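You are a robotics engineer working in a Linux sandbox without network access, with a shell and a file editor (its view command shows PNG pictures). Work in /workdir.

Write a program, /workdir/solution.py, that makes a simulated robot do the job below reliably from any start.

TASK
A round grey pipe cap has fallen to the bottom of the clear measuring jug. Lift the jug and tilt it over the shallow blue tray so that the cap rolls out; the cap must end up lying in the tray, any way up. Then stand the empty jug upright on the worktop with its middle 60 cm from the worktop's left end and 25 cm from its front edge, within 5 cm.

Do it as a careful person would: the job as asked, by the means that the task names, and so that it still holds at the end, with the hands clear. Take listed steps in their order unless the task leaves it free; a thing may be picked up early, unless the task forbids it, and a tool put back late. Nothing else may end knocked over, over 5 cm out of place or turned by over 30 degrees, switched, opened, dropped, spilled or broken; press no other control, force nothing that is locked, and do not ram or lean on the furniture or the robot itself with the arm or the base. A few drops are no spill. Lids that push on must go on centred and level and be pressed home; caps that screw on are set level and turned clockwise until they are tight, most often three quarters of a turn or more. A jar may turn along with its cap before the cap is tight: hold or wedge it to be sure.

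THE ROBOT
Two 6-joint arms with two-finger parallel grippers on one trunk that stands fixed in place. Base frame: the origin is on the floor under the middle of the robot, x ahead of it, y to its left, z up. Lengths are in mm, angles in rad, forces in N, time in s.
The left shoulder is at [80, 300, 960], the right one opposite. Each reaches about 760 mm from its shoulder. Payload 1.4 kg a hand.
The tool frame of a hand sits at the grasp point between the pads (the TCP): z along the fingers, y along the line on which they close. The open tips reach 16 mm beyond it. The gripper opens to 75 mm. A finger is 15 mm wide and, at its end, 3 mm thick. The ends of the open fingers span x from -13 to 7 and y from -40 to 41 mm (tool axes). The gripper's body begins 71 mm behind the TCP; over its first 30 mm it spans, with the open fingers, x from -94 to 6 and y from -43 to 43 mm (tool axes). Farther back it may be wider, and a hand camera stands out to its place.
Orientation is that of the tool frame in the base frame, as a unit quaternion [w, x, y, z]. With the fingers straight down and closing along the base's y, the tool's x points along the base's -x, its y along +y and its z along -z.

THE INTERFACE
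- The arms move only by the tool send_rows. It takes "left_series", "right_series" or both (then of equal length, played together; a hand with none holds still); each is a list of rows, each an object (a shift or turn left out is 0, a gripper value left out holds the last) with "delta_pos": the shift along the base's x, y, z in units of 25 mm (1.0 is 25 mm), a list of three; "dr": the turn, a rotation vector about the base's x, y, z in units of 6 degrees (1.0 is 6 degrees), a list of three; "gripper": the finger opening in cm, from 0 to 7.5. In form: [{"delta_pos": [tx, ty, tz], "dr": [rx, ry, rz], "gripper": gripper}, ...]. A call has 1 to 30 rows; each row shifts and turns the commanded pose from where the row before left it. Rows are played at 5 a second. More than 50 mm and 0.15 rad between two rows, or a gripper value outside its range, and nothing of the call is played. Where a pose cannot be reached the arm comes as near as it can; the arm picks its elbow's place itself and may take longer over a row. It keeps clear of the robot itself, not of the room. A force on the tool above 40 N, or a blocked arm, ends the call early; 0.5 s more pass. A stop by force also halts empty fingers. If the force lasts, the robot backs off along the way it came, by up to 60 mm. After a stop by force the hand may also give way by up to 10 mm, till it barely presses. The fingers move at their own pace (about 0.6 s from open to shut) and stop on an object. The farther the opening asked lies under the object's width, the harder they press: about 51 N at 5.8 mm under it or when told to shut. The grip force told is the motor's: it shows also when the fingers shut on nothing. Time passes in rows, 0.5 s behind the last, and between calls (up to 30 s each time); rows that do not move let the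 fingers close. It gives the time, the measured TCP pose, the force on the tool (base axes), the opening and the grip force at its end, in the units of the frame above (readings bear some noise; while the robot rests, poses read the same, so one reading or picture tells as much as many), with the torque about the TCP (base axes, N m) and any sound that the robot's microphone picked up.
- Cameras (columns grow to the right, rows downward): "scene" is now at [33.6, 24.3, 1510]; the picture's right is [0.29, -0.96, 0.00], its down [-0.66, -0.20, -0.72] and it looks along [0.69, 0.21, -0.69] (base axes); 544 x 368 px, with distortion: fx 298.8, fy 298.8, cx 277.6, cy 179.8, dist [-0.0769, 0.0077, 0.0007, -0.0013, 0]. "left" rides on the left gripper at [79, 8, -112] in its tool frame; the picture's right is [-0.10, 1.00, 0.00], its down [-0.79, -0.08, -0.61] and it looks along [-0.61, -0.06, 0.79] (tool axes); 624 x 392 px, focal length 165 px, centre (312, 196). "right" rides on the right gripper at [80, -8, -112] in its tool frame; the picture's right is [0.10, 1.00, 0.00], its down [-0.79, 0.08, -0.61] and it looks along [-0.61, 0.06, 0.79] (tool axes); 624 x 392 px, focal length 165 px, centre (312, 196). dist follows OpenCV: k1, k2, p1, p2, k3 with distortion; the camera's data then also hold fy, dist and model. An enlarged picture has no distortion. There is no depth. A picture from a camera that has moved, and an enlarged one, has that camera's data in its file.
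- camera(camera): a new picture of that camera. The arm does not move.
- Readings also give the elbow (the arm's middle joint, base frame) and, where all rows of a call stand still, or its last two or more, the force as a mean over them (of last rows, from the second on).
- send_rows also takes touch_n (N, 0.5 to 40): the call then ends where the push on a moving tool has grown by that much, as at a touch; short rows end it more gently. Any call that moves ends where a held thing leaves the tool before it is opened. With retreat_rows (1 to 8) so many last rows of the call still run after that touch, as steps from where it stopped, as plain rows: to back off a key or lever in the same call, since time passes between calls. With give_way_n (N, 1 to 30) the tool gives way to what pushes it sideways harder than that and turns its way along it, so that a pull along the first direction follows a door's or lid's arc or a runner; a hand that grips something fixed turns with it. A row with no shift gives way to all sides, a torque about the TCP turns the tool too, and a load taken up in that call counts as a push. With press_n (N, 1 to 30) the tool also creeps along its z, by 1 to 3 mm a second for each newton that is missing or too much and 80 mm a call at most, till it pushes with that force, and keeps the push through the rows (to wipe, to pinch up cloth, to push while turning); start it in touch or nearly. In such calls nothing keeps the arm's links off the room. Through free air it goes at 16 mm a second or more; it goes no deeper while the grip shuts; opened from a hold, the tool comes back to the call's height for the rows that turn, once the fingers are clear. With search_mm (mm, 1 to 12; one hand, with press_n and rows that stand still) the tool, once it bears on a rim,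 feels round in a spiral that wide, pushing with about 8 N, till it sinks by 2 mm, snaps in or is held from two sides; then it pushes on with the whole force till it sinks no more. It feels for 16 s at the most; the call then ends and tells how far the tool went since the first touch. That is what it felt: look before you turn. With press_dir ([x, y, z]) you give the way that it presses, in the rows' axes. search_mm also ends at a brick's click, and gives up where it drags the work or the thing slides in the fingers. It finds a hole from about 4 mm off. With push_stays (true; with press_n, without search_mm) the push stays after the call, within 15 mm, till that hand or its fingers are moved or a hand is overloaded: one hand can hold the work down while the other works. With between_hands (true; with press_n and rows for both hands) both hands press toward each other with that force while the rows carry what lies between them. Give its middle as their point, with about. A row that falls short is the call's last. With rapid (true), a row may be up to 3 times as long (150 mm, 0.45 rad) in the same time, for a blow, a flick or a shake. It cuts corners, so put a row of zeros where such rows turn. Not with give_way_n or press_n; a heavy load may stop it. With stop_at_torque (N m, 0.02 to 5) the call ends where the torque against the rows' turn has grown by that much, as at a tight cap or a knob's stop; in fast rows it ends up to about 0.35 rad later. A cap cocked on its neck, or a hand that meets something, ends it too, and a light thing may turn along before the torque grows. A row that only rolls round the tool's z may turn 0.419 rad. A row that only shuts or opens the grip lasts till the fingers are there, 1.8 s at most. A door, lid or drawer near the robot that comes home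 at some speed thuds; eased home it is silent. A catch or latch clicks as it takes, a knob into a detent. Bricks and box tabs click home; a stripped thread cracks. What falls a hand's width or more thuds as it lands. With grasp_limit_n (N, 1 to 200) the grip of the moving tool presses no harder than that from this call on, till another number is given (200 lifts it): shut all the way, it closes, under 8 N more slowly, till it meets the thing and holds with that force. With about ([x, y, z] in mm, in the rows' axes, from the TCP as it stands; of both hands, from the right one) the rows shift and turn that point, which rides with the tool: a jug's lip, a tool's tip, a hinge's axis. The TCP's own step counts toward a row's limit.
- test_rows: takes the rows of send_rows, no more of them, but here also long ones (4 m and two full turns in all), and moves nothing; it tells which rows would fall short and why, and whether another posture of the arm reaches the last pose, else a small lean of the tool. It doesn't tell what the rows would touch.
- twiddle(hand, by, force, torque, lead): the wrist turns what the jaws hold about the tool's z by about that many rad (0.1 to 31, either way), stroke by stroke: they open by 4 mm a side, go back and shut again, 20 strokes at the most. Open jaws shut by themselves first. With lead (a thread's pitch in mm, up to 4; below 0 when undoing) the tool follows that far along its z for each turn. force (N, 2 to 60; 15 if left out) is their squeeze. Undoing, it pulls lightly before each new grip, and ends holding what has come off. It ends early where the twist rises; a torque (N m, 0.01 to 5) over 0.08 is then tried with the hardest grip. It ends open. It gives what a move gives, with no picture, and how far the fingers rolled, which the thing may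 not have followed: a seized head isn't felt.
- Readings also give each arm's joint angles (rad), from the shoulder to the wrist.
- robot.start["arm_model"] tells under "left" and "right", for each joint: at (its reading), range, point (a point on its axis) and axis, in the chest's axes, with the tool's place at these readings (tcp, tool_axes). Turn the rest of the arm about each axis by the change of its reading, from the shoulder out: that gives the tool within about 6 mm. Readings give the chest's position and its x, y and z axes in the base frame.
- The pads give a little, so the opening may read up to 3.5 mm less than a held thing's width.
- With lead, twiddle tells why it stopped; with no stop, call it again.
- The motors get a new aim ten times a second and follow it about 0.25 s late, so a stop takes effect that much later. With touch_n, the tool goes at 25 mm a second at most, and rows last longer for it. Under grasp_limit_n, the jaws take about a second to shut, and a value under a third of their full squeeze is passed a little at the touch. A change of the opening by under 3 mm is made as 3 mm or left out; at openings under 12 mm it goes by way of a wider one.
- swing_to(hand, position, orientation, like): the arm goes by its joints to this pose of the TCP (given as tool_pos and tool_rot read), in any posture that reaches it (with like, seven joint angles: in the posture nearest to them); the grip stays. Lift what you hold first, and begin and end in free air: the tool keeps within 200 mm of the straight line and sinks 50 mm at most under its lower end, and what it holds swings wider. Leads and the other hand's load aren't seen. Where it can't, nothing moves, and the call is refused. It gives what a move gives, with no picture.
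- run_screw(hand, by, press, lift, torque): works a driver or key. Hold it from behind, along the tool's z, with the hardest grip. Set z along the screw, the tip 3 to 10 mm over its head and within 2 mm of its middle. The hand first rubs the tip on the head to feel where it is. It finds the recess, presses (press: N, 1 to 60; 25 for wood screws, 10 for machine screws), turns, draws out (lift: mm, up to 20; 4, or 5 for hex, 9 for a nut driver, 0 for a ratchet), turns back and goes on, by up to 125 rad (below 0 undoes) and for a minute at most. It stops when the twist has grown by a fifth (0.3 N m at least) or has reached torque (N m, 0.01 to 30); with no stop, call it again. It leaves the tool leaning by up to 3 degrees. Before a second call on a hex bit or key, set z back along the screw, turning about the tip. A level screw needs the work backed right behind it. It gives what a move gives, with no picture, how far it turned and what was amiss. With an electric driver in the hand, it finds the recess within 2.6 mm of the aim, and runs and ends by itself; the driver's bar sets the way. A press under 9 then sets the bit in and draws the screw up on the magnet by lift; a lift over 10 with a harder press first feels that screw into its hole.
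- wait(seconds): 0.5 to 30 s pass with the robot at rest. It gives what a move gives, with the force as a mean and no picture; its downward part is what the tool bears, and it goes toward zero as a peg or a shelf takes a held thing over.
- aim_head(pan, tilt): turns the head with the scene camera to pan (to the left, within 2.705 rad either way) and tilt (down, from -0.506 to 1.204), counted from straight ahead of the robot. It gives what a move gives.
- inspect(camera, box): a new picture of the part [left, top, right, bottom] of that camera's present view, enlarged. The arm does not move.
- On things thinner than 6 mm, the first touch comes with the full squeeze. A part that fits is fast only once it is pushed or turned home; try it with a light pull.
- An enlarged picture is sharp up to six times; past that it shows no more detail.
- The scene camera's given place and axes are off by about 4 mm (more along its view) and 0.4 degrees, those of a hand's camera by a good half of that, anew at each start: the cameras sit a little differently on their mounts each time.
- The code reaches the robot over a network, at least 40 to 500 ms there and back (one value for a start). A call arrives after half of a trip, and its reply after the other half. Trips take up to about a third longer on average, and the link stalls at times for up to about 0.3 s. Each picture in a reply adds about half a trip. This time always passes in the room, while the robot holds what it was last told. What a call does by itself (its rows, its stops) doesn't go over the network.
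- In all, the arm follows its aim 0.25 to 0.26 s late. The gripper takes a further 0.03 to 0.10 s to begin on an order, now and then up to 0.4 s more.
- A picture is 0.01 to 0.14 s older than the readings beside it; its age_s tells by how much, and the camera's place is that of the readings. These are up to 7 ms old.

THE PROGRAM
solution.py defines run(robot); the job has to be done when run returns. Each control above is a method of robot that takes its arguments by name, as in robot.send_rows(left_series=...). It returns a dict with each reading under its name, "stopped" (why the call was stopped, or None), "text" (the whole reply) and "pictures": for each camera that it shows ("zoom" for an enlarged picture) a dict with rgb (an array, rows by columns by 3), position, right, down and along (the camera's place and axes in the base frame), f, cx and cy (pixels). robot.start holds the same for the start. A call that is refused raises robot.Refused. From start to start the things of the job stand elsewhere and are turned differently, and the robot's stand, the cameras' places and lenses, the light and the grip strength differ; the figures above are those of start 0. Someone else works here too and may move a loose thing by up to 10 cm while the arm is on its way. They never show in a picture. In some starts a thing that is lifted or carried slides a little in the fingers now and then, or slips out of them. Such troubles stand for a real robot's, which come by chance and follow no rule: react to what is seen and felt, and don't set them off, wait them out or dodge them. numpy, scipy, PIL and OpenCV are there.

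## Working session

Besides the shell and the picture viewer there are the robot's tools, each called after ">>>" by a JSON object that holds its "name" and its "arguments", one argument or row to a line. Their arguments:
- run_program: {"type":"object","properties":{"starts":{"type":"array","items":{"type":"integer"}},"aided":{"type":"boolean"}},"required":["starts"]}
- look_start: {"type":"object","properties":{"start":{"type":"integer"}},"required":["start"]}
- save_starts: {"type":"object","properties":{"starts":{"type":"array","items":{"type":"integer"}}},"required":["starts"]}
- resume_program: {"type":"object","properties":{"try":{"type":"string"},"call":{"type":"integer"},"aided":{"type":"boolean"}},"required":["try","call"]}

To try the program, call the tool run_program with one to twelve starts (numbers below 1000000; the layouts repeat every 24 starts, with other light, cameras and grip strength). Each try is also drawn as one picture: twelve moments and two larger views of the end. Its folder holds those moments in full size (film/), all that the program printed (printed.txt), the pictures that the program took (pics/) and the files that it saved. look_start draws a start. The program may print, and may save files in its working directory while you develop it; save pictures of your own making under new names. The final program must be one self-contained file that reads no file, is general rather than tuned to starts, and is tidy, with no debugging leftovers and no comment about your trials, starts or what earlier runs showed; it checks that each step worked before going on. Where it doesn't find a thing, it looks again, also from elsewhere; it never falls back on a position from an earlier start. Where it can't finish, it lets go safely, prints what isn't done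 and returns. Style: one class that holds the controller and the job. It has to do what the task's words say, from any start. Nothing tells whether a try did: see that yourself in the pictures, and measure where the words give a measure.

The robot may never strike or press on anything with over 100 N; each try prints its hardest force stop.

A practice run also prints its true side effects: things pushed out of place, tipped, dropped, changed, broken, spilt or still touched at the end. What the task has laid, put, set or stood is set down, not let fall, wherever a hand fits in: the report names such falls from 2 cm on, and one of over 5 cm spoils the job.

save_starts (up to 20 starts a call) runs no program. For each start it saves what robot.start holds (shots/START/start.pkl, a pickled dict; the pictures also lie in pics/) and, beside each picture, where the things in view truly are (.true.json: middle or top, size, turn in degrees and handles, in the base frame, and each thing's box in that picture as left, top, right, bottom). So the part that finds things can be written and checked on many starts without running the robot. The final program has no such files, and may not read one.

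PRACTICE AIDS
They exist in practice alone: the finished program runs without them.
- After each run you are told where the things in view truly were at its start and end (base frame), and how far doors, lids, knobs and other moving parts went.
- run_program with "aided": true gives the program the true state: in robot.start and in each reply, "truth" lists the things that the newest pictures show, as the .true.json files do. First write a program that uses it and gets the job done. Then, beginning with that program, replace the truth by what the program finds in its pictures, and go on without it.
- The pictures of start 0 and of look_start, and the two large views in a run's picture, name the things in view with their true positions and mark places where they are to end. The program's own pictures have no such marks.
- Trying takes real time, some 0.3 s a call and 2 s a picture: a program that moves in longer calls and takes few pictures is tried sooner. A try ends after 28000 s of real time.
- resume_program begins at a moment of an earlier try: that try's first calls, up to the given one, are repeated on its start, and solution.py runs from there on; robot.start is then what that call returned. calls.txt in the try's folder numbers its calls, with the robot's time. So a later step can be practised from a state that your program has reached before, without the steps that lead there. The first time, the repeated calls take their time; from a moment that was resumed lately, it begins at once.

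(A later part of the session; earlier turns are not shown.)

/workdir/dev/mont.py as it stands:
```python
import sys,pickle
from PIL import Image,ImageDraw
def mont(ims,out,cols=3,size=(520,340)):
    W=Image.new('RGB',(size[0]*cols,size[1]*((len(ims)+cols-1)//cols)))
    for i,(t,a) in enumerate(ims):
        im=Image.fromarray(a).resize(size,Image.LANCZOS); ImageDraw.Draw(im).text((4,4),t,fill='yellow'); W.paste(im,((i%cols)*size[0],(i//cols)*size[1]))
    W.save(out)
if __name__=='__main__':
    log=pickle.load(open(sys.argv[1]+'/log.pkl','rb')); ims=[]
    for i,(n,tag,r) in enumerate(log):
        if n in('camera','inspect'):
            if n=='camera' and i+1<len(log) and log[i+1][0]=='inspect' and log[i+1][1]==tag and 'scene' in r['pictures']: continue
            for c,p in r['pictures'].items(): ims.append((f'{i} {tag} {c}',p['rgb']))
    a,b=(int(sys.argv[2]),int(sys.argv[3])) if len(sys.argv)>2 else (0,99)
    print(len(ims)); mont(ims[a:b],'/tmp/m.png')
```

```bash
cd /workdir && cat dev/p_move.py dev/a_rest.py dev/show.py
```

```text
    # ------------------------------------------------------------------ moving

    def ask(self, control, **arguments):
        reply = getattr(self.robot, control)(**arguments)
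        self.state.update(reply)
        return reply

    def tool(self, hand):
        w, x, y, z = self.state[hand + "_tool_rot"]
        return shift(*self.state[hand + "_tool_pos"]) @ turn(Rotation.from_quat([x, y, z, w]).as_rotvec())

    def move(self, hand, way, speed=22.0, spin=0.1, origin=None):
        """Lead the tool through these poses, at most so many mm and rad a row.

        The rows start from the reading, so the lead that the soft joints need now is kept.
        """
        origin = self.tool(hand) if origin is None else origin
        way = np.concatenate([[origin], np.reshape(way, (-1, 4, 4))])
        steps, turns = difference(way[:-1], way[1:])
        ends = np.cumsum(np.append(0, np.maximum(norm(steps) / speed, norm(turns) / spin) + 1e-6))
        marks = np.interp(np.linspace(0, ends[-1], int(np.ceil(ends[-1])) + 1), ends, range(len(way)))
        legs = np.minimum(marks.astype(int), len(way) - 2)
        poses = np.array([between(way[leg], way[leg + 1], [mark - leg])[0] for leg, mark in zip(legs, marks)])
        for first in range(0, len(poses) - 1, 30):
            part = poses[first:first + 31]
            rows = [{"delta_pos": (step / 25).tolist(), "dr": (vector / rad(6)).tolist()}
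                    for step, vector in zip(*difference(part[:-1], part[1:]))]
            reply = self.ask("send_rows", **{hand + "_series": rows})
            step, vector = difference(part[0], part[-1])
            self.command[hand][:3, :3] = turn(vector)[:3, :3] @ self.command[hand][:3, :3]
            self.command[hand][:3, 3] += step
            if self.hold is not None and self.state[hand + "_gripper_width"] < 3:
                raise self.Setback("the jug has left the fingers")
            if reply["stopped"] or "out of reach" in reply["text"]:
                raise self.Setback(f"the {hand} arm did not get through: {reply['stopped'] or 'out of reach'}")

    def settle(self, hand, pose, within=3.0, tries=3):
        """Correct what the tool trails behind this pose."""
        for _ in range(tries):
            step, vector = difference(self.tool(hand), pose)
            if norm(step) < within and norm(vector) < within / 120:
                return
            self.move(hand, pose, speed=10.0, spin=0.04)

    def set_fingers(self, hand, opening):
        self.ask("send_rows", **{hand + "_series": [{"gripper": opening / 10}, {}, {}]})
        return self.state[hand + "_gripper_width"]

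    def travel(self, hand, target):
        """Take the empty hand to a pose by the lowest way that is clear."""
        start, shares = self.tool(hand), np.linspace(0, 1, 8)
        ways = []
        for rise in (0, 30, 60, 110, 170, 220):
            stops = np.array([start, shift(z=rise) @ start, shift(z=rise) @ target, target])
            way = between(stops[:-1], stops[1:], shares).reshape(-1, 4, 4)
            slack = self.slack(hand, way, self.jug)
            ways.append((min(slack.min(), slack[0], slack[-1], 1.0), -rise, way))
        self.move(hand, max(ways, key=lambda option: option[:2])[2], speed=30.0, spin=0.12)

    def camera_mount(self, hand):
        picture = self.state["pictures"][hand]
        camera = shift(*picture["position"])
        camera[:3, :3] = np.column_stack([picture["right"], picture["down"], picture["along"]])
        return inv(self.tool(hand)) @ camera

    def T(s,n): return {t['name']:t for t in s.state['truth']}.get(n)
    def note(s,tag,hand=None):
        j=s.T('measuring jug'); c=s.T('pipe end cap'); e=''
        if hand and s.hold is not None and j:
            J=s.tool(hand)@inv(s.hold); m=place(J,np.array([[15,0,72.5]]))[0]
            e='pred-true %s tilt %.0f'%((m-j['centre']).round(0),np.degrees(np.arccos(J[2,2])))
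        print('%.0f'%s.state['time'],tag,hand and s.state[hand+'_gripper_width'],j and (j['centre'],j['yaw'],j['tilt']),'cap',c and (c['centre'],c['tilt']),e)
    def shot(s,tag,cam,P=None):
        if P is None:
            r=s.ask('camera',camera=cam); p=r['pictures'][cam]
            if cam=='scene': s.view=p
        else:
            if cam=='scene': v=s.view
            else:
                C=s.tool(cam)@s.mounts[cam]; v={**s.robot.start['pictures'][cam],'position':C[:3,3],'right':C[:3,0],'down':C[:3,1],'along':C[:3,2]}
            uv=project(v,P); H,W=v['rgb'].shape[:2]; lo=np.maximum(uv.min(0)-12,0); hi=np.minimum(uv.max(0)+12,[W,H])
            r=s.ask('inspect',camera=cam,box=[int(a) for a in (*lo,*hi)]); p=r['pictures']['zoom']
        s.data.append(dict(tag=tag,cam=cam,pic=p,truth=r['truth'],tools={h:s.tool(h) for h in s.HANDS},hold=s.hold,time=s.state['time']))
    def jugbox(s,J): return place(J,np.vstack([s.JUG_HULL*[1.3,1.3,1],[[115,0,145],[115,0,20]]]))
    def truejug(s):
        j=s.T('measuring jug'); return s.standing(*j['centre'][:2],rad(j['yaw']))@shift(-15)
    def look(s):
        s.shot('wide','scene')
        s.jug=s.truejug(); t=s.T('blue parts tray'); s.tray=s.standing(*t['centre'][:2],rad(t['yaw']))
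        s.shot('jug','scene',s.jugbox(s.jug))
        s.shot('tray','scene',place(s.tray,ring(120,0,np.arange(7))))
        c=s.T('pipe end cap'); s.poured=bool(c and norm(np.array(c['centre'][:2])-s.tray[:2,3])<90)
        s.note('look')
    def pick(s,hand,side):
        s.set_fingers(hand,s.GRIP_OPENING)
        s.travel(hand,s.jug@s.grip(side,s.STAGING))
        s.shot('staging','scene'); s.note('staging',hand)
        if norm(s.truejug()[:3,3]-s.jug[:3,3])>10: print('MOVED'); raise s.Setback('moved')
        s.move(hand,s.jug@s.grip(side,s.CLOSE_UP)); s.settle(hand,s.jug@s.grip(side,s.CLOSE_UP))
        s.shot('close',hand); s.shot('close',hand,s.jugbox(s.jug)); s.note('close',hand)
        if norm(s.truejug()[:3,3]-s.jug[:3,3])>10: print('MOVED2'); raise s.Setback('moved')
        s.move(hand,s.jug@s.grip(side,30),speed=10); s.settle(hand,s.jug@s.grip(side,30),2)
        s.shot('near',hand)
        s.move(hand,s.jug@s.grip(side),speed=6); s.settle(hand,s.jug@s.grip(side),2)
        s.shot('at',hand); s.note('at',hand)
        w=s.set_fingers(hand,0)
        if w<4: raise s.Setback('missed')
        s.jug=s.truejug(); s.hold=inv(s.jug)@s.tool(hand); s.command[hand]=s.tool(hand)
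        s.shot('shut',hand); s.note('shut',hand)
        up=s.hover(s.jug,s.CARRY_GAP)@s.hold
        s.move(hand,shift(z=15)@up,speed=8); s.note('lift',hand); s.settle(hand,up); s.note('lifted',hand)
        s.shot('lifted',hand)
    def carry(s,hand,end):
        start=s.tool(hand)@inv(s.hold); start=s.standing(*start[:2,3],heading(start))
        step,vec=difference(start@s.hold,end@s.hold); n=int(np.ceil(max(norm(step[:2])/110,norm(vec)/0.6)))
        way=s.carry_way(start,end,s.hold,4*n+1)
        for k in range(n):
            s.move(hand,way[4*k+1:4*k+5],speed=16,spin=0.08); s.note('carry',hand)
        s.settle(hand,way[-1],4)
    def pour(s,hand):
        sl,a,b=s.plan_pour(hand,s.hold,s.jug); print('pour',sl,np.degrees([a,b]))
        if sl<0.8: return
        s.carry(hand,s.pour_way(a,b,np.zeros(1))[0])
        s.shot('prepour','scene'); t=s.T('blue parts tray')
        if t and norm(np.array(t['centre'][:2])-s.tray[:2,3])>5:
            print('TRAY MOVED'); s.tray=s.standing(*t['centre'][:2],rad(t['yaw'])); return s.pour(hand)
        W=lambda t0,t1,n: s.pour_way(a,b,rad(np.linspace(t0,t1,n)))@s.hold
        for t0,t1 in((0,30),(30,60),(60,88)):
            s.move(hand,W(t0,t1,7)[1:],speed=14,spin=0.07); s.note('tilt',hand)
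        s.settle(hand,W(88,88,1)[0]); s.note('88',hand)
        s.shot('t88',hand); s.shot('t88','scene',place(s.tray,np.vstack([ring(140,0,np.arange(7)),ring(140,150,np.arange(7))])))
        t=88
        while t<120:
            s.move(hand,W(t,t+4,2)[1:],speed=4,spin=0.018); t+=4; s.note('t%d'%t,hand)
            c=s.T('pipe end cap')
            if c and c['centre'][2]<935: break
        s.poured=True
        s.shot('out',hand)
        for t0,t1 in((t,80),(80,40),(40,0)):
            s.move(hand,shift(z=8)@W(t0,t1,7)[1:],speed=14,spin=0.07); s.note('back',hand)
        s.jug=s.pour_way(a,b,np.zeros(1))[0]
    def stand(s,hand):
        sl=0
        if s.poured: sl,spot=s.plan_goal(hand,s.hold,s.jug)
        if sl<0.8: sl,spot=s.plan_relay(hand,s.hold,s.jug); print('relay')
        print('stand',sl,spot[:2,3],np.degrees(heading(spot)))
        s.carry(hand,spot); s.shot('hover',hand); s.note('hover',hand)
        rest=spot@s.hold; side=np.sign(s.hold[1,2])
        print('lead',[v.round(2) for v in difference(s.tool(hand),s.command[hand])])
        s.move(hand,shift(z=-2)@rest,speed=4,spin=0.02,origin=s.command[hand].copy())
        s.note('down',hand); print('  read-rest',[v.round(2) for v in difference(rest,s.tool(hand))])
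        s.shot('down',hand)
        s.hold=None; s.set_fingers(hand,s.GRIP_OPENING); s.note('open',hand); print('  read-rest',[v.round(2) for v in difference(rest,s.tool(hand))])
        s.jug=spot
        s.move(hand,spot@s.grip(side,np.array([s.CLOSE_UP,s.STAGING])),speed=14); s.note('away',hand)
    def run(s):
        s.data=[]
        for h in s.HANDS:
            t=s.tool(h); up=shift(z=975-t[2,3])@t
            s.move(h,[up,s.rest_pose(h)],speed=30,spin=0.12)
        s.ask('aim_head',pan=0.1,tilt=0.85)
        s.shot('wide','scene')
        s.ask('aim_head',pan=-0.3,tilt=0.85); s.shot('right','scene')
        cl=s.T('microfibre cloth')['centre']; s.corner=shift(cl[0]-208,cl[1]+961,906); s.clutter=[(shift(cl[0]+10,cl[1]-15,906),np.array([75,105.]),55)]
        s.ask('aim_head',pan=0.1,tilt=0.85); s.shot('wide','scene')
        s.shot('work','scene',np.array([[330,600,906],[330,-350,906],[850,600,1050],[850,-350,1050.]]))
        for k in range(6):
            s.look()
            if s.poured and norm(place(s.jug,s.JUG_MIDDLE)[0,:2]-s.goal()[:2])<30: print('DONE'); return
            hand,side=s.choose_grip(); print('grip',hand,side)
            try:
                s.pick(hand,side)
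                if not s.poured: s.pour(hand)
                s.stand(hand)
            except s.Setback as e:
                print('SETBACK',e,s.state['text'][-400:]); s.note('setback',hand); s.shot('setback','scene'); s.shot('setback',hand)
                s.hold=None; s.set_fingers(hand,s.GRIP_OPENING)
                t=s.tool(hand); s.move(hand,shift(*(-100*unit(t[:3,2]*[1,1,0])+[0,0,10]))@t); s.note('after',hand)
                j=s.T('measuring jug')
                if j['tilt']>10: return
                s.jug=s.truejug()
            s.travel(hand,s.rest_pose(hand))

def run(robot):
    import pickle,sys
    sys.stdout=open('log.txt','w',buffering=1)
    j=JugJob(robot)
    try: j.run()
    finally: pickle.dump(j.data,open('data.pkl','wb'))
import sys,pickle; sys.path.insert(0,'/workdir/dev')
from mont import mont
D=pickle.load(open(sys.argv[1]+'/data.pkl','rb'))
tags=sys.argv[2].split(',')
ims=[(f"{i} {d['tag']} {d['cam']} t={d['time']:.0f}",d['pic']['rgb']) for i,d in enumerate(D) if d['tag'] in tags or str(i) in tags]
mont(ims[:12],'/tmp/m.png',3,(480,310))
```

```bash
cd /workdir && cat dev/fit0.py dev/plantest.py dev/base.py; ls runs/008_start3
```

```text
import sys,json; sys.path.insert(0,'/workdir/dev')
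from base import *
from scipy.ndimage import map_coordinates
from scipy.optimize import least_squares
S0=dict(rb=50,rt=59.5,H=145,sp=11.5,sw=0.35,sd=0,hx0=90,hz0=35,hx1=97,hz1=130,bend=14,a=4,b=10,rw=58.5)
def project(p,P):
    d=P-p['position']; w=d@p['along']
    return np.stack([p['cx']+p['f']*(d@p['right'])/w,p['cy']+p['f']*(d@p['down'])/w],-1)
def outline(eye,S):
    P=[];T=[]
    def add(c): P.append((c[1:]+c[:-1])/2); T.append(c[1:]-c[:-1])
    t=np.linspace(-np.pi,np.pi,61); bump=np.exp(-(t/S['sw'])**2); r=S['rt']+S['sp']*bump
    add(np.c_[-r*np.cos(t),r*np.sin(t),S['H']-S['sd']*bump])
    az=np.arctan2(eye[1],eye[0]); k=(S['rw']-S['rb'])/S['H']; half=np.arccos((S['rb']+k*eye[2])/np.hypot(*eye[:2]))
    t=az+np.linspace(-half,half,25)*0.93; add(np.c_[S['rb']*np.cos(t),S['rb']*np.sin(t),0*t])
    z=np.linspace(5,110,16); r=S['rb']+k*z
    for a in(az-half,az+half): add(np.c_[r*np.cos(a),r*np.sin(a),z])
    A=np.array([S['hx0'],0,S['hz0']]);C=np.array([S['hx1'],0,S['hz1']]);D=np.array([64,0,S['hz1']])
    b0=C+(A-C)/np.linalg.norm(A-C)*S['bend']; b1=C-X*S['bend']; s=np.linspace(0,1,5)[1:-1,None]
    c=np.r_[np.linspace(A,b0,14),(1-s)**2*b0+2*s*(1-s)*C+s*s*b1,np.linspace(b1,D,4)]
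    t=np.gradient(c,axis=0); t/=np.linalg.norm(t,axis=1)[:,None]; n=np.cross(t,Y); m=np.cross(t,c-eye)
    u=S['a']*(m*n).sum(1,keepdims=True); v=S['b']*m[:,1:2]; off=(S['a']*u*n+S['b']*v*Y)/np.hypot(u,v)
    add(c+off); add(c-off)
    return np.concatenate(P),np.concatenate(T)
def grads(p,sig):
    g=np.log(p['rgb'].astype(np.float32).mean(2)+10); dark=cv2.dilate((p['rgb'].max(2)<0.5*np.median(p['rgb'].max(2))).astype(np.uint8),np.ones((int(4*sig)|1,)*2))
    g=cv2.GaussianBlur(g,(0,0),sig); gy,gx=np.gradient(g); return gx*sig*(1-dark),gy*sig*(1-dark)
def resp(G,uv,n):
    gx,gy=(map_coordinates(g,[uv[...,1],uv[...,0]],order=1) for g in G)
    a=np.abs(gx*n[...,0]+gy*n[...,1]); b=np.abs(gy*n[...,0]-gx*n[...,1]); return (a-b)/(a+b+0.012)
def measure(p,G,R,t,S,sd):
    P,T=outline(R.T@(p['position']-t),S); uv=project(p,P@R.T+t); d=project(p,(P+0.1*T)@R.T+t)-uv; n=d[:,::-1]*[1,-1]; n/=np.linalg.norm(n,axis=1)[:,None]
    o=np.linspace(-3,3,31)*sd; s=resp(G,uv[:,None]+o[None,:,None]*n[:,None],n[:,None])
    w=np.maximum(s,0)**4*np.exp(-0.5*(o/sd)**2); W=w.sum(1); m=(w*o).sum(1)/(W+1e-9)
    return uv+m[:,None]*n,n,np.sqrt(W/(W+0.1))
def pose(x,R,t): return R@Rot.from_rotvec(x[3:]/100).as_matrix(),t+R@x[:3]
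def res(p,R,t,S,M):
    P,T=outline(R.T@(p['position']-t),S); return ((project(p,P@R.T+t)-M[0])*M[1]).sum(1)*M[2]
def draw(p,R,t,S,s=1):
    a=cv2.resize(p['rgb'],None,fx=s,fy=s,interpolation=cv2.INTER_CUBIC).astype(float); v=a[a.mean(2)>70]; lo,hi=np.percentile(v,[1,99.5]); a=np.clip((a-lo*0.7)/(hi-lo*0.7)*255,0,255).astype(np.uint8)
    P,T=outline(R.T@(p['position']-t),S)
    for u,v in (project(p,P@R.T+t)+0.5)*s-0.5: cv2.circle(a,(int(u*16),int(v*16)),16,(255,255,0),-1,cv2.LINE_AA,4)
    return a
if __name__=='__main__':
    log=pickle.load(open('/workdir/runs/004_start0/log.pkl','rb'))
    pics=[list(log[i][2]['pictures'].values())[0] for i in (4,8,11,14,21,16)]
    p={k:np.array(v) for k,v in json.load(open('/workdir/runs/003_start0/pics/008_zoom.json')).items()}; p['rgb']=cv2.imread('/workdir/runs/003_start0/pics/008_zoom.png')[...,::-1]; pics.append(p)
    S=dict(S0); poses=[]
    for p in pics:
        R,t=rot(Z,-np.pi/2),np.array([530,-20,906.])
        G=grads(p,2); P,T=outline(R.T@(p['position']-t),S); uv=project(p,P@R.T+t); d=project(p,(P+0.1*T)@R.T+t)-uv; n=d[:,::-1]*[1,-1]; n/=np.linalg.norm(n,axis=1)[:,None]
        sh=np.mgrid[-60:61:2,-60:61:2].reshape(2,-1).T; sc=resp(G,uv[None]+sh[:,None],n[None]).mean(1); b=sh[sc.argmax()]; k=((t+70*Z-p['position'])@p['along'])/p['f']; t=t+k*(b[0]*p['right']+b[1]*p['down'])
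        for sd,sig in[(6,2),(5,2),(4,2),(3,1.5),(3,1.5),(2,1),(2,1),(1.5,1)]:
            M=measure(p,grads(p,sig),R,t,S,sd); x=least_squares(lambda x:np.r_[res(p,*pose(x,R,t),S,M),x*0.1],np.zeros(6)).x; R,t=pose(x,R,t)
        poses.append((R,t)); print(b,t.round(1),np.degrees(Rot.from_matrix(R@rot(Z,np.pi/2)).as_rotvec()).round(1))
    keys=[k for k in S if k not in('H',)]; Gs=[grads(p,1) for p in pics]
    for sd in[4,3,3,3,2,2,2,2,1.5,1.5,1.5,1.2,1.2,1,1]:
        Ms=[measure(p,G,*q,S,sd) for p,G,q in zip(pics,Gs,poses)]
        def f(x):
            S1={**S,**{k:S[k]+v*(0.02 if k=='sw' else 1) for k,v in zip(keys,x)}}; y=x[len(keys):].reshape(-1,6)
            return np.concatenate([res(p,*pose(yy,*q),S1,M) for p,yy,q,M in zip(pics,y,poses,Ms)]+[x*0.2,[(S1['hz0']-35)*3]])
        x=least_squares(f,np.zeros(len(keys)+6*len(pics)),max_nfev=3).x
        S={**S,**{k:S[k]+v*(0.02 if k=='sw' else 1) for k,v in zip(keys,x)}}; poses=[pose(y,*q) for y,q in zip(x[len(keys):].reshape(-1,6),poses)]
    print({k:round(float(v),2) for k,v in S.items()})
    for R,t in poses: print(t.round(1),np.degrees(Rot.from_matrix(R@rot(Z,np.pi/2)).as_rotvec()).round(1))
    from mont import mont
    mont([(str(i),draw(pics[i],*poses[i],S,2)) for i in (0,3,4,6)],'/tmp/m.png',2,(880,570))
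import sys,pickle,json,time,types
src=''.join(open(f'/workdir/dev/p_{n}.py').read() for n in ('head','kin','move'))
exec(src)
def layout(i):
    th={}
    for c in ['left','right','scene']:
        for t in json.load(open(f'/workdir/shots/{i}/pics/000_{c}.true.json'))['things']: th[t['name']]=t
    s=pickle.load(open(f'/workdir/shots/{i}/start.pkl','rb'))
    JugJob.camera_mount=lambda s,h:None
    j=JugJob(types.SimpleNamespace(start=s)); cl=th['microfibre cloth']['centre']
    j.corner=shift(cl[0]-208,cl[1]+961,906); t=th['blue parts tray']; j.tray=j.standing(*t['centre'][:2],rad(t['yaw']))
    j.jug=j.standing(*th['pipe end cap']['centre'][:2],rad(-90)); j.clutter=[(shift(cl[0]+10,cl[1]-15,906),np.array([75,105.]),55)]
    return j
def simulate(j):
    out=[]; ok=9
    for k in range(4):
        hand,side=j.choose_grip(); hold=j.grip(side); start=j.jug; s=j.pick_slack(hand,side,start); ok=min(ok,s); o=f'{hand[0]}{side:+d} pick {s:.1f}'
        if not j.poured:
            s,a,b=j.plan_pour(hand,hold,start)
            if s>=1: j.poured=True; start=j.pour_way(a,b,np.zeros(1))[0]; o+=f' pour {s:.1f} {np.degrees(a)-180:.0f}>{np.degrees(b)-180:.0f}'
        s=0
        if j.poured: s,spot=j.plan_goal(hand,hold,start)
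        if s>=1: out.append(o+f' goal {s:.1f} yaw {np.degrees(heading(spot)):.0f} off {norm(place(spot,j.JUG_MIDDLE)[0,:2]-j.goal()[:2]):.0f}'); return ok,out
        s,spot=j.plan_relay(hand,hold,start); ok=min(ok,s); j.jug=spot; out.append(o+f' relay {s:.1f} {spot[:2,3]} {np.degrees(heading(spot)):.0f}')
    return -9,out
if __name__=='__main__':
    for i in range(24):
        j=layout(i); t=time.time(); ok,out=simulate(j); print(i,'%.1fs'%(time.time()-t),' | '.join(out))
import numpy as np, pickle, cv2
from scipy.spatial.transform import Rotation as Rot
X,Y,Z=np.eye(3)
def rot(axis,a): return Rot.from_rotvec(np.array(axis,float)*a).as_matrix()
def proj(p,P):
    d=np.array(P)-p['position']; x=d@p['right']/(d@p['along']); y=d@p['down']/(d@p['along'])
    return p['cx']+p['f']*x,p['cy']+p['f']*y
def toolR(az,pitch):
    z=np.array([np.cos(pitch),0,-np.sin(pitch)]); x=np.array([-np.sin(pitch),0,-np.cos(pitch)])
    return rot(Z,az)@np.column_stack([x,np.cross(z,x),z])
class B:
    def __init__(s,robot):
        s.robot=robot; s.r=robot.start; s.log=[]
    def T(s,n): return {t['name']:t for t in s.r['truth']}.get(n)
    def pose(s,h):
        q=s.r[h+'_tool_rot']; return np.array(s.r[h+'_tool_pos']),Rot.from_quat([*q[1:],q[0]]).as_matrix()
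    def call(s,name,tag='',**k):
        r=getattr(s.robot,name)(**k)
        if 'time' in r and 'left_tool_pos' in r: s.r=r
        else: s.r={**s.r,**r}
        s.log.append((name,tag,s.r)); 
        ex=[l for l in r['text'].split('\n') if not l.startswith(('left_','right_','chest','head','time','left joints','right joints'))]
        if name=='send_rows' and (ex or r['stopped']): print('   !',r['stopped'],ex)
        return r
    def rows(s,h,path,v=25,w=0.12,grip=None):
        p,R=s.pose(h); rows=[]
        for p1,R1 in path:
            d=p1-p; a=Rot.from_matrix(R1@R.T).as_rotvec()
            n=max(1,int(np.ceil(max(np.linalg.norm(d)/v,np.linalg.norm(a)/w))))
            for i in range(n):
                rows.append(dict(delta_pos=(d/n/25).tolist(),dr=(np.degrees(a)/n/6).tolist()))
            p,R=p1,R1
        if grip is not None: rows[0]['gripper']=grip/10
        return rows
    def move(s,h,path,v=25,w=0.12,grip=None,**k):
        rows=s.rows(h,path,v,w,grip)
        for i in range(0,len(rows),30):
            r=s.call('send_rows',**{h+'_series':rows[i:i+30]},**k)
            if r['stopped']: break
        p,R=s.pose(h)
        j=s.T('measuring jug'); c=s.T('pipe end cap')
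        print('%.1f'%s.r['time'],h,p,'err',(p-path[-1][0]).round(1),np.degrees(Rot.from_matrix(R@path[-1][1].T).as_rotvec()).round(1),'F',s.r[h+'_ft_force'],'w',s.r[h+'_gripper_width'],'| jug',j and (j['centre'],j['yaw'],j['tilt']),'cap',c and (c['centre'],c['tilt']))
    def zoom(s,cam,P,half,tag=''):
        p=s.call('camera',tag,camera=cam)['pictures'][cam]
        u,v=proj(p,P); H,W=p['rgb'].shape[:2]; hv=half*H/W
        u=np.clip(u,half,W-half); v=np.clip(v,hv,H-hv)
        return s.call('inspect',tag,camera=cam,box=[int(u-half),int(v-hv),int(u+half),int(v+hv)])
    def save(s): pickle.dump(s.log,open('log.pkl','wb'))
calls.txt
data.pkl
film
film.png
log.txt
pics
printed.txt
solution.py
```

```bash
cd /workdir && for s in 3 4; do echo == $s; cut -c1-220 runs/008_start$s/log.txt; done; echo == 2; cut -c1-200 runs/008_start2/log.txt | head -50
```

```text
== 3
11 look None ([435.0, -65.0, 978.0], -90.0, 0) cap ([435.0, -50.0, 926.0], 0) 
grip left 1
18 staging 42.1 ([435.0, -65.0, 978.0], -90.0, 0) cap ([435.0, -50.0, 926.0], 0) 
21 close 42.1 ([435.0, -65.0, 978.0], -90.0, 0) cap ([435.0, -50.0, 926.0], 0) 
28 at 42.1 ([450.0, -57.0, 978.0], -80.0, 0) cap ([448.0, -43.0, 926.0], 0) 
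29 shut 7.8 ([456.0, -60.0, 979.0], -84.0, 0) cap ([455.0, -45.0, 926.0], 0) pred-true [ 0.  0. -0.] tilt 0
31 lift 7.8 ([456.0, -59.0, 1004.0], -85.0, 2) cap ([453.0, -43.0, 952.0], 2) pred-true [-1.  2.  1.] tilt 2
34 lifted 7.8 ([458.0, -61.0, 996.0], -86.0, 1) cap ([456.0, -46.0, 944.0], 1) pred-true [-2.  1.  1.] tilt 1
pour 1.6271638209589445 [280. 300.]
36 carry 7.8 ([490.0, -7.0, 1000.0], -84.0, 0) cap ([489.0, 7.0, 948.0], 0) pred-true [-2.  2.  2.] tilt 0
38 carry 7.8 ([527.0, 48.0, 1009.0], -83.0, 1) cap ([525.0, 61.0, 956.0], 1) pred-true [-2.  2.  1.] tilt 0
40 tilt 7.8 ([526.0, 60.0, 1024.0], -80.0, 29) cap ([524.0, 70.0, 958.0], 29) pred-true [ 1. -4.  2.] tilt 29
42 tilt 7.8 ([531.0, 97.0, 1007.0], -74.0, 60) cap ([538.0, 76.0, 945.0], 64) pred-true [ 2. -8.  6.] tilt 59
SETBACK the jug has left the fingers ght_joint angles: [-0.138, -1.019, 0.0, 2.789, 0.161, 1.571, 0.0]
right_elbow: [-142.9, -271.8, 1098.1]
left joints allow a turn about the tool's z of: [3.316, -0.524]
chest position: [0.2, -0.0, 959.9]
chest axes: [[1.0, 0.0, 0.0], [0.0, 1.0, 0.0], [0.0, 0.0, 1.0]]
head pan, tilt: [0.099, 0.852]
stopped in row 7 (left hand): the held thing left the tool; the commanded pose is now the measured one
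45 setback 0.0 ([664.0, 175.0, 954.0], 14.0, 86) cap ([656.0, 129.0, 931.0], 91) pred-true [-128.  -49.   84.] tilt 84
48 after 41.6 ([664.0, 175.0, 954.0], 14.0, 86) cap ([659.0, 130.0, 930.0], 90) 
== 4
12 look None ([530.0, -153.0, 978.0], -90.0, 0) cap ([530.0, -138.0, 926.0], 0) 
grip right 1
16 staging 42.0 ([530.0, -153.0, 978.0], -90.0, 0) cap ([530.0, -138.0, 926.0], 0) 
18 close 42.0 ([530.0, -153.0, 978.0], -90.0, 0) cap ([530.0, -138.0, 926.0], 0) 
25 at 42.0 ([545.0, -145.0, 978.0], -83.0, 0) cap ([543.0, -131.0, 926.0], 0) 
SETBACK missed [0.1, -0.08, 1.19]
right_torque: [0.04, 0.07, 0.0]
right_gripper_width: 0.0
right_gripper_force: 38.7
right_joint angles: [0.195, 0.098, 0.0, 2.162, -0.25, 1.752, 0.08]
right_elbow: [104.9, -291.1, 1222.9]
right joints allow a turn about the tool's z of: [1.92, -2.094]
chest position: [-0.1, -0.0, 960.0]
chest axes: [[1.0, 0.0, 0.0], [0.0, 1.0, 0.0], [0.0, 0.0, 1.0]]
head pan, tilt: [0.099, 0.852]
27 setback 0.0 ([545.0, -146.0, 978.0], -82.0, 0) cap ([543.0, -132.0, 926.0], 0) 
31 after 41.7 ([546.0, -146.0, 978.0], -82.0, 0) cap ([543.0, -132.0, 926.0], 0) 
33 look None ([546.0, -146.0, 978.0], -82.0, 0) cap ([543.0, -132.0, 926.0], 0) 
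grip right 1
36 staging 41.7 ([546.0, -146.0, 978.0], -82.0, 0) cap ([543.0, -132.0, 926.0], 0) 
39 close 41.7 ([546.0, -146.0, 978.0], -82.0, 0) cap ([543.0, -132.0, 926.0], 0) 
47 at 41.7 ([559.0, -137.0, 978.0], -75.0, 0) cap ([555.0, -123.0, 926.0], 0) 
SETBACK missed 26, -0.57, 0.17]
right_torque: [0.01, 0.01, 0.0]
right_gripper_width: 0.0
right_gripper_force: 36.6
right_joint angles: [0.152, 0.19, 0.0, 2.051, -0.248, 1.581, 0.005]
right_elbow: [128.9, -289.1, 1218.9]
right joints allow a turn about the tool's z of: [2.094, -2.094]
chest position: [-0.1, -0.0, 960.0]
chest axes: [[1.0, 0.0, 0.0], [0.0, 1.0, 0.0], [0.0, 0.0, 1.0]]
head pan, tilt: [0.099, 0.852]
49 setback 0.0 ([566.0, -143.0, 978.0], -66.0, 0) cap ([559.0, -132.0, 926.0], 0) 
53 after 42.3 ([566.0, -137.0, 978.0], -67.0, 0) cap ([560.0, -126.0, 926.0], 0) 
55 look None ([566.0, -137.0, 978.0], -67.0, 0) cap ([560.0, -126.0, 926.0], 0) 
grip right 1
59 staging 42.3 ([566.0, -137.0, 978.0], -67.0, 0) cap ([560.0, -126.0, 926.0], 0) 
61 close 42.3 ([566.0, -137.0, 978.0], -67.0, 0) cap ([560.0, -126.0, 926.0], 0) 
67 at 42.3 ([575.0, -127.0, 978.0], -61.0, 0) cap ([567.0, -117.0, 926.0], 0) 
69 shut 8.7 ([578.0, -134.0, 979.0], -59.0, 0) cap ([570.0, -124.0, 926.0], 0) pred-true [ 0.  0. -0.] tilt 0
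71 lift 8.1 ([579.0, -130.0, 984.0], -63.0, 5) cap ([570.0, -123.0, 931.0], 5) pred-true [-6. -4.  8.] tilt 3
73 lifted 8.1 ([587.0, -132.0, 991.0], -65.0, 7) cap ([581.0, -126.0, 937.0], 7) pred-true [-8. -3. 10.] tilt 1
pour 2.3238436313019086 [290. 350.]
74 carry 8.1 ([607.0, -76.0, 1000.0], -70.0, 8) cap ([603.0, -70.0, 946.0], 8) pred-true [-8. -2. 10.] tilt 1
76 carry 8.1 ([634.0, -20.0, 988.0], -76.0, 9) cap ([631.0, -14.0, 934.0], 9) pred-true [-7. -1. 12.] tilt 1
78 tilt 8.1 ([643.0, -11.0, 1010.0], -69.0, 37) cap ([645.0, -10.0, 943.0], 37) pred-true [-6. -2. 12.] tilt 29
81 tilt 8.1 ([661.0, 34.0, 1006.0], -60.0, 67) cap ([680.0, 11.0, 947.0], 71) pred-true [-7. -2. 13.] tilt 59
SETBACK the jug has left the fingers _joint angles: [0.672, 0.801, 0.0, 1.25, -0.632, 1.688, -1.475]
right_elbow: [223.9, -169.8, 1144.0]
right joints allow a turn about the tool's z of: [3.491, -0.524]
chest position: [-0.1, -0.0, 960.0]
chest axes: [[1.0, 0.0, 0.0], [0.0, 1.0, 0.0], [0.0, 0.0, 1.0]]
head pan, tilt: [0.099, 0.852]
stopped in row 9 (right hand): the held thing left the tool; the commanded pose is now the measured one
84 setback 0.0 ([761.0, 213.0, 955.0], 44.0, 86) cap ([779.0, 191.0, 936.0], 138) pred-true [-112. -111.   86.] tilt 88
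87 after 42.0 ([762.0, 214.0, 954.0], 45.0, 86) cap ([765.0, 185.0, 928.0], 174) 
== 2
13 look None ([530.0, -122.0, 978.0], -90.0, 0) cap ([530.0, -107.0, 926.0], 0) 
grip right 1
19 staging 42.0 ([530.0, -122.0, 978.0], -90.0, 0) cap ([530.0, -107.0, 926.0], 0) 
23 close 42.0 ([530.0, -122.0, 978.0], -90.0, 0) cap ([530.0, -107.0, 926.0], 0) 
29 at 42.0 ([537.0, -119.0, 978.0], -86.0, 0) cap ([536.0, -104.0, 926.0], 0) 
32 shut 9.0 ([542.0, -121.0, 980.0], -88.0, 1) cap ([541.0, -108.0, 927.0], 1) pred-true [ 0. -0. -2.] tilt 0
34 lift 9.0 ([538.0, -125.0, 985.0], -89.0, 7) cap ([533.0, -114.0, 932.0], 7) pred-true [-3.  2.  3.] tilt 4
35 lifted 9.0 ([543.0, -123.0, 999.0], -89.0, 5) cap ([542.0, -112.0, 945.0], 5) pred-true [-1.  0.  3.] tilt 1
pour 2.0805823494960602 [300. 360.]
38 carry 9.0 ([586.0, -71.0, 1006.0], -76.0, 3) cap ([583.0, -59.0, 952.0], 3) pred-true [-4. -1.  4.] tilt 1
40 carry 9.0 ([633.0, -21.0, 999.0], -62.0, 3) cap ([627.0, -11.0, 945.0], 3) pred-true [-4. -4.  5.] tilt 1
43 tilt 9.0 ([640.0, -18.0, 1020.0], -56.0, 33) cap ([638.0, -13.0, 954.0], 33) pred-true [-5.  0.  4.] tilt 29
46 tilt 9.0 ([647.0, 32.0, 1018.0], -43.0, 63) cap ([665.0, 13.0, 957.0], 67) pred-true [-4. -1.  2.] tilt 59
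48 tilt 9.0 ([629.0, 98.0, 1013.0], 47.0, 90) cap ([674.0, 74.0, 970.0], 94) pred-true [-3. -3.  1.] tilt 87
52 88 9.0 ([627.0, 97.0, 1022.0], 148.0, 91) cap ([673.0, 73.0, 981.0], 96) pred-true [-3. -3.  3.] tilt 88
55 t92 9.0 ([625.0, 105.0, 1031.0], 159.0, 94) cap ([674.0, 83.0, 993.0], 99) pred-true [-3. -3.  2.] tilt 92
57 t96 9.0 ([619.0, 113.0, 1032.0], 162.0, 98) cap ([672.0, 93.0, 998.0], 103) pred-true [-3. -4.  2.] tilt 96
59 t100 9.0 ([613.0, 121.0, 1034.0], 162.0, 102) cap ([662.0, 105.0, 1002.0], 108) pred-true [-3. -4.  2.] tilt 100
61 t104 9.0 ([606.0, 132.0, 1045.0], 170.0, 107) cap ([492.0, 172.0, 946.0], 97) pred-true [-0. -8.  1.] tilt 104
63 t108 9.0 ([599.0, 137.0, 1048.0], 172.0, 110) cap ([554.0, 453.0, 927.0], 90) pred-true [ 0. -8.  1.] tilt 108
66 back 9.0 ([630.0, 76.0, 1040.0], -19.0, 86) cap ([854.0, 754.0, 21.0], 90) pred-true [-1. -5.  1.] tilt 83
70 back 9.0 ([644.0, -5.0, 1024.0], -55.0, 45) cap ([854.0, 754.0, 21.0], 90) pred-true [-3. -3.  4.] tilt 41
73 back 7.5 ([637.0, -19.0, 1009.0], -66.0, 6) cap ([854.0, 754.0, 21.0], 90) pred-true [-11.  -6.  10.] tilt 1
stand 2.926797374287728 [626.         -93.07179677] -59.999999999999986
75 carry 7.5 ([647.0, -100.0, 990.0], -64.0, 4) cap ([854.0, 754.0, 21.0], 90) pred-true [-12.  -7.  10.] tilt 1
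76 hover 7.5 ([646.0, -101.0, 990.0], -63.0, 5) cap ([854.0, 754.0, 21.0], 90) pred-true [-12.  -6.  10.] tilt 0
lead [array([ 2.25,  3.87, 31.97]), array([ 0.04, -0.06,  0.  ])]
80 down 7.5 ([647.0, -101.0, 983.0], -62.0, 4) cap ([854.0, 754.0, 21.0], 90) pred-true [-12.  -6.   5.] tilt 2
  read-rest [array([ 1.97, -0.81, 10.7 ]), array([-0.  , -0.03,  0.  ])]
82 open 41.5 ([648.0, -104.0, 978.0], -64.0, 0) cap ([854.0, 754.0, 21.0], 90) 
  read-rest [array([ 1.67, -0.81,  6.8 ]), array([-0.01, -0.02,  0.  ])]
86 away 41.5 ([648.0, -104.0, 978.0], -64.0, 0) cap ([854.0, 754.0, 21.0], 90) 
88 look None ([648.0, -104.0, 978.0], -64.0, 0) cap ([854.0, 754.0, 21.0], 90) 
grip right 1
94 staging 41.5 ([612.0, -160.0, 978.0], -63.0, 0) cap ([854.0, 754.0, 21.0], 90) 
MOVED
SETBACK moved taken
94 setback 41.5 ([612.0, -160.0, 978.0], -63.0, 0) cap ([854.0, 754.0, 21.0], 90) 
99 after 41.5 ([612.0, -160.0, 978.0], -63.0, 0) cap ([854.0, 754.0, 21.0], 90) 
100 look None ([612.0, -160.0, 978.0], -63.0, 0) cap ([854.0, 754.0, 21.0], 90) 
grip right 1
106 staging 41.5 ([612.0, -160.0, 978.0], -63.0, 0) cap ([854.0, 754.0, 21.0], 90) 
112 close 41.5 ([612.0, -160.0, 978.0], -63.0, 0) cap ([854.0, 754.0, 21.0], 90) 
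119 at 41.5 ([618.0, -153.0, 979.0], -59.0, 0) cap ([854.0, 754.0, 21.0], 90) 
122 shut 9.2 ([623.0, -152.0, 980.0], -61.0, 2) cap ([854.0, 754.0, 21.0], 90) pred-true [-0.  0. -2.] tilt 0
124 lift 9.0 ([618.0, -155.0, 985.0], -61.0, 5) cap ([854.0, 754.0, 21.0], 90) pred-true [-1.  1.  1.] tilt 4
126 lifted 9.0 ([626.0, -152.0, 1001.0], -62.0, 3) cap ([854.0, 754.0, 21.0], 90) pred-true [-2.  0.  2.] tilt 0
pour 2.0429960355679397 [300. 360.]
129 carry 9.0 ([626.0, -86.0, 1009.0], -62.0, 6) cap ([854.0, 754.0, 21.0], 90) pred-true [-4. -1.  5.] tilt 1
130 carry 9.0 ([630.0, -23.0, 995.0], -62.0, 5) cap ([854.0, 754.0, 21.0], 90) pred-true [-4. -1.  6.] tilt 0
```

View /workdir/runs/008_start3/film.png

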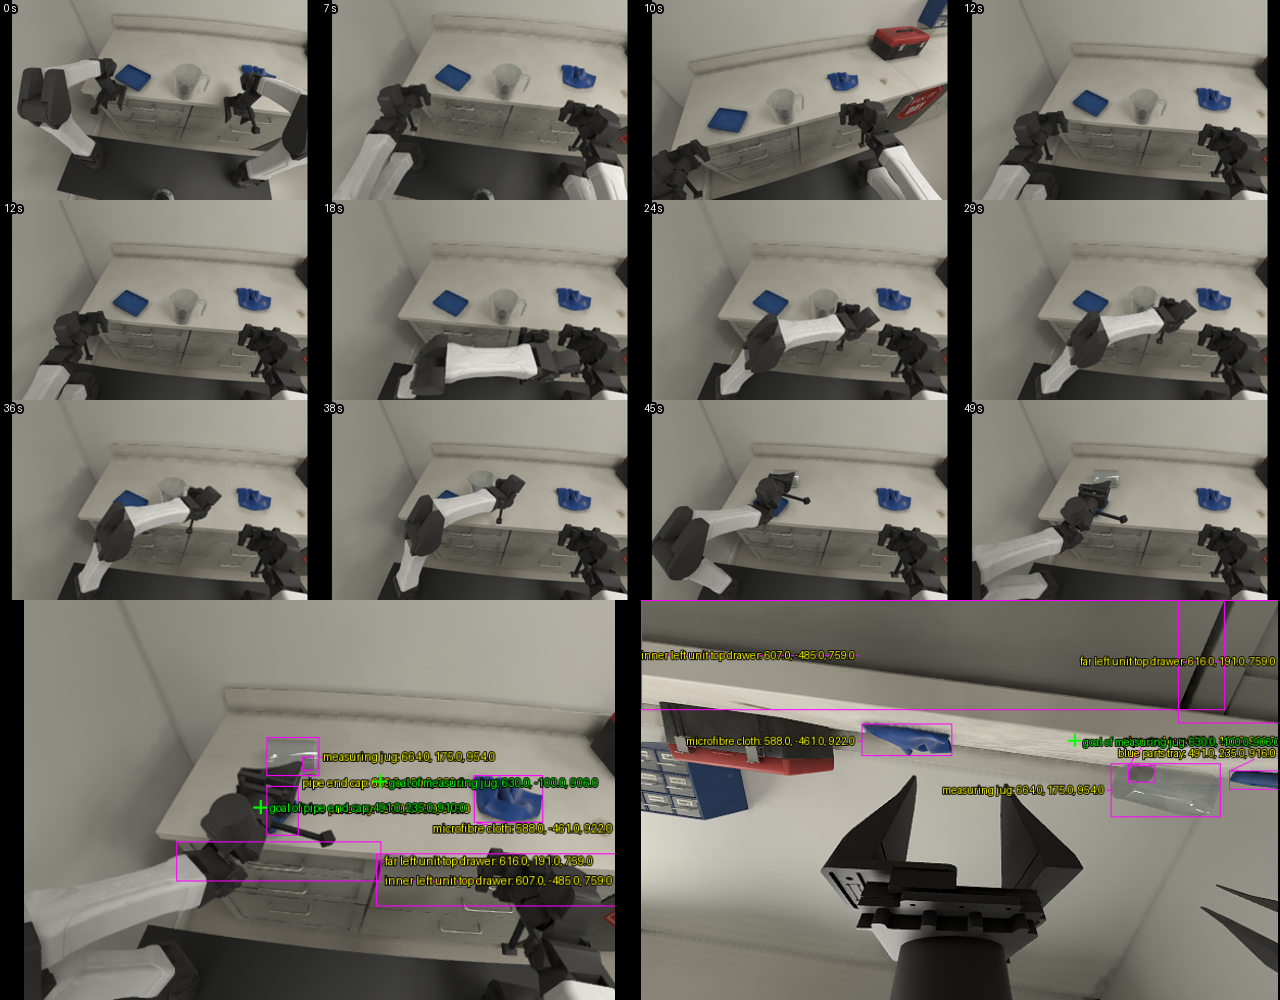

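```bash
cd /workdir && cat dev/mont.py; cat > dev/ls.py <<'E'
import pickle,sys
D=pickle.load(open(sys.argv[1]+'/data.pkl','rb'))
for i,d in enumerate(D): print(i,d['tag'],d['cam'],d['pic']['rgb'].shape,round(d['pic']['f']),[k for k in d['pic'] if k not in('rgb','position','right','down','along','f','cx','cy')])
E
python dev/ls.py runs/008_start3
python - <<'E'
import sys,pickle; sys.path.insert(0,'/workdir/dev')
from mont import mont
ims=[]
for s in (3,4,1,5):
    D=pickle.load(open(f'/workdir/runs/008_start{s}/data.pkl','rb'))
    for tag in('near','at','shut'):
        d=[d for d in D if d['tag']==tag]
        d=d[0]
        ims.append((f'{s} {tag}',d['pic']['rgb'][40:300,130:500]))
mont(ims,'/tmp/m.png',3,(555,390))
E
```

```text
import sys,pickle
from PIL import Image,ImageDraw
def mont(ims,out,cols=3,size=(520,340)):
    W=Image.new('RGB',(size[0]*cols,size[1]*((len(ims)+cols-1)//cols)))
    for i,(t,a) in enumerate(ims):
        im=Image.fromarray(a).resize(size,Image.LANCZOS); ImageDraw.Draw(im).text((4,4),t,fill='yellow'); W.paste(im,((i%cols)*size[0],(i//cols)*size[1]))
    W.save(out)
if __name__=='__main__':
    log=pickle.load(open(sys.argv[1]+'/log.pkl','rb')); ims=[]
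    for i,(n,tag,r) in enumerate(log):
        if n in('camera','inspect'):
            if n=='camera' and i+1<len(log) and log[i+1][0]=='inspect' and log[i+1][1]==tag and 'scene' in r['pictures']: continue
            for c,p in r['pictures'].items(): ims.append((f'{i} {tag} {c}',p['rgb']))
    a,b=(int(sys.argv[2]),int(sys.argv[3])) if len(sys.argv)>2 else (0,99)
    print(len(ims)); mont(ims[a:b],'/tmp/m.png')
0 wide scene (368, 544, 3) 253 ['fy', 'dist', 'model', 'age_s']
1 right scene (368, 544, 3) 253 ['fy', 'dist', 'model', 'age_s']
2 wide scene (368, 544, 3) 253 ['fy', 'dist', 'model', 'age_s']
3 work scene (371, 544, 3) 331 ['age_s']
4 wide scene (368, 544, 3) 253 ['fy', 'dist', 'model', 'age_s']
5 jug scene (371, 544, 3) 912 ['age_s']
6 tray scene (371, 544, 3) 1085 ['age_s']
7 staging scene (368, 544, 3) 253 ['fy', 'dist', 'model', 'age_s']
8 close left (392, 624, 3) 165 ['age_s']
9 close left (392, 624, 3) 306 ['age_s']
10 near left (392, 624, 3) 165 ['age_s']
11 at left (392, 624, 3) 165 ['age_s']
12 shut left (392, 624, 3) 165 ['age_s']
13 lifted left (392, 624, 3) 165 ['age_s']
14 prepour scene (368, 544, 3) 253 ['fy', 'dist', 'model', 'age_s']
15 setback scene (368, 544, 3) 253 ['fy', 'dist', 'model', 'age_s']
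16 setback left (392, 624, 3) 165 ['age_s']
```

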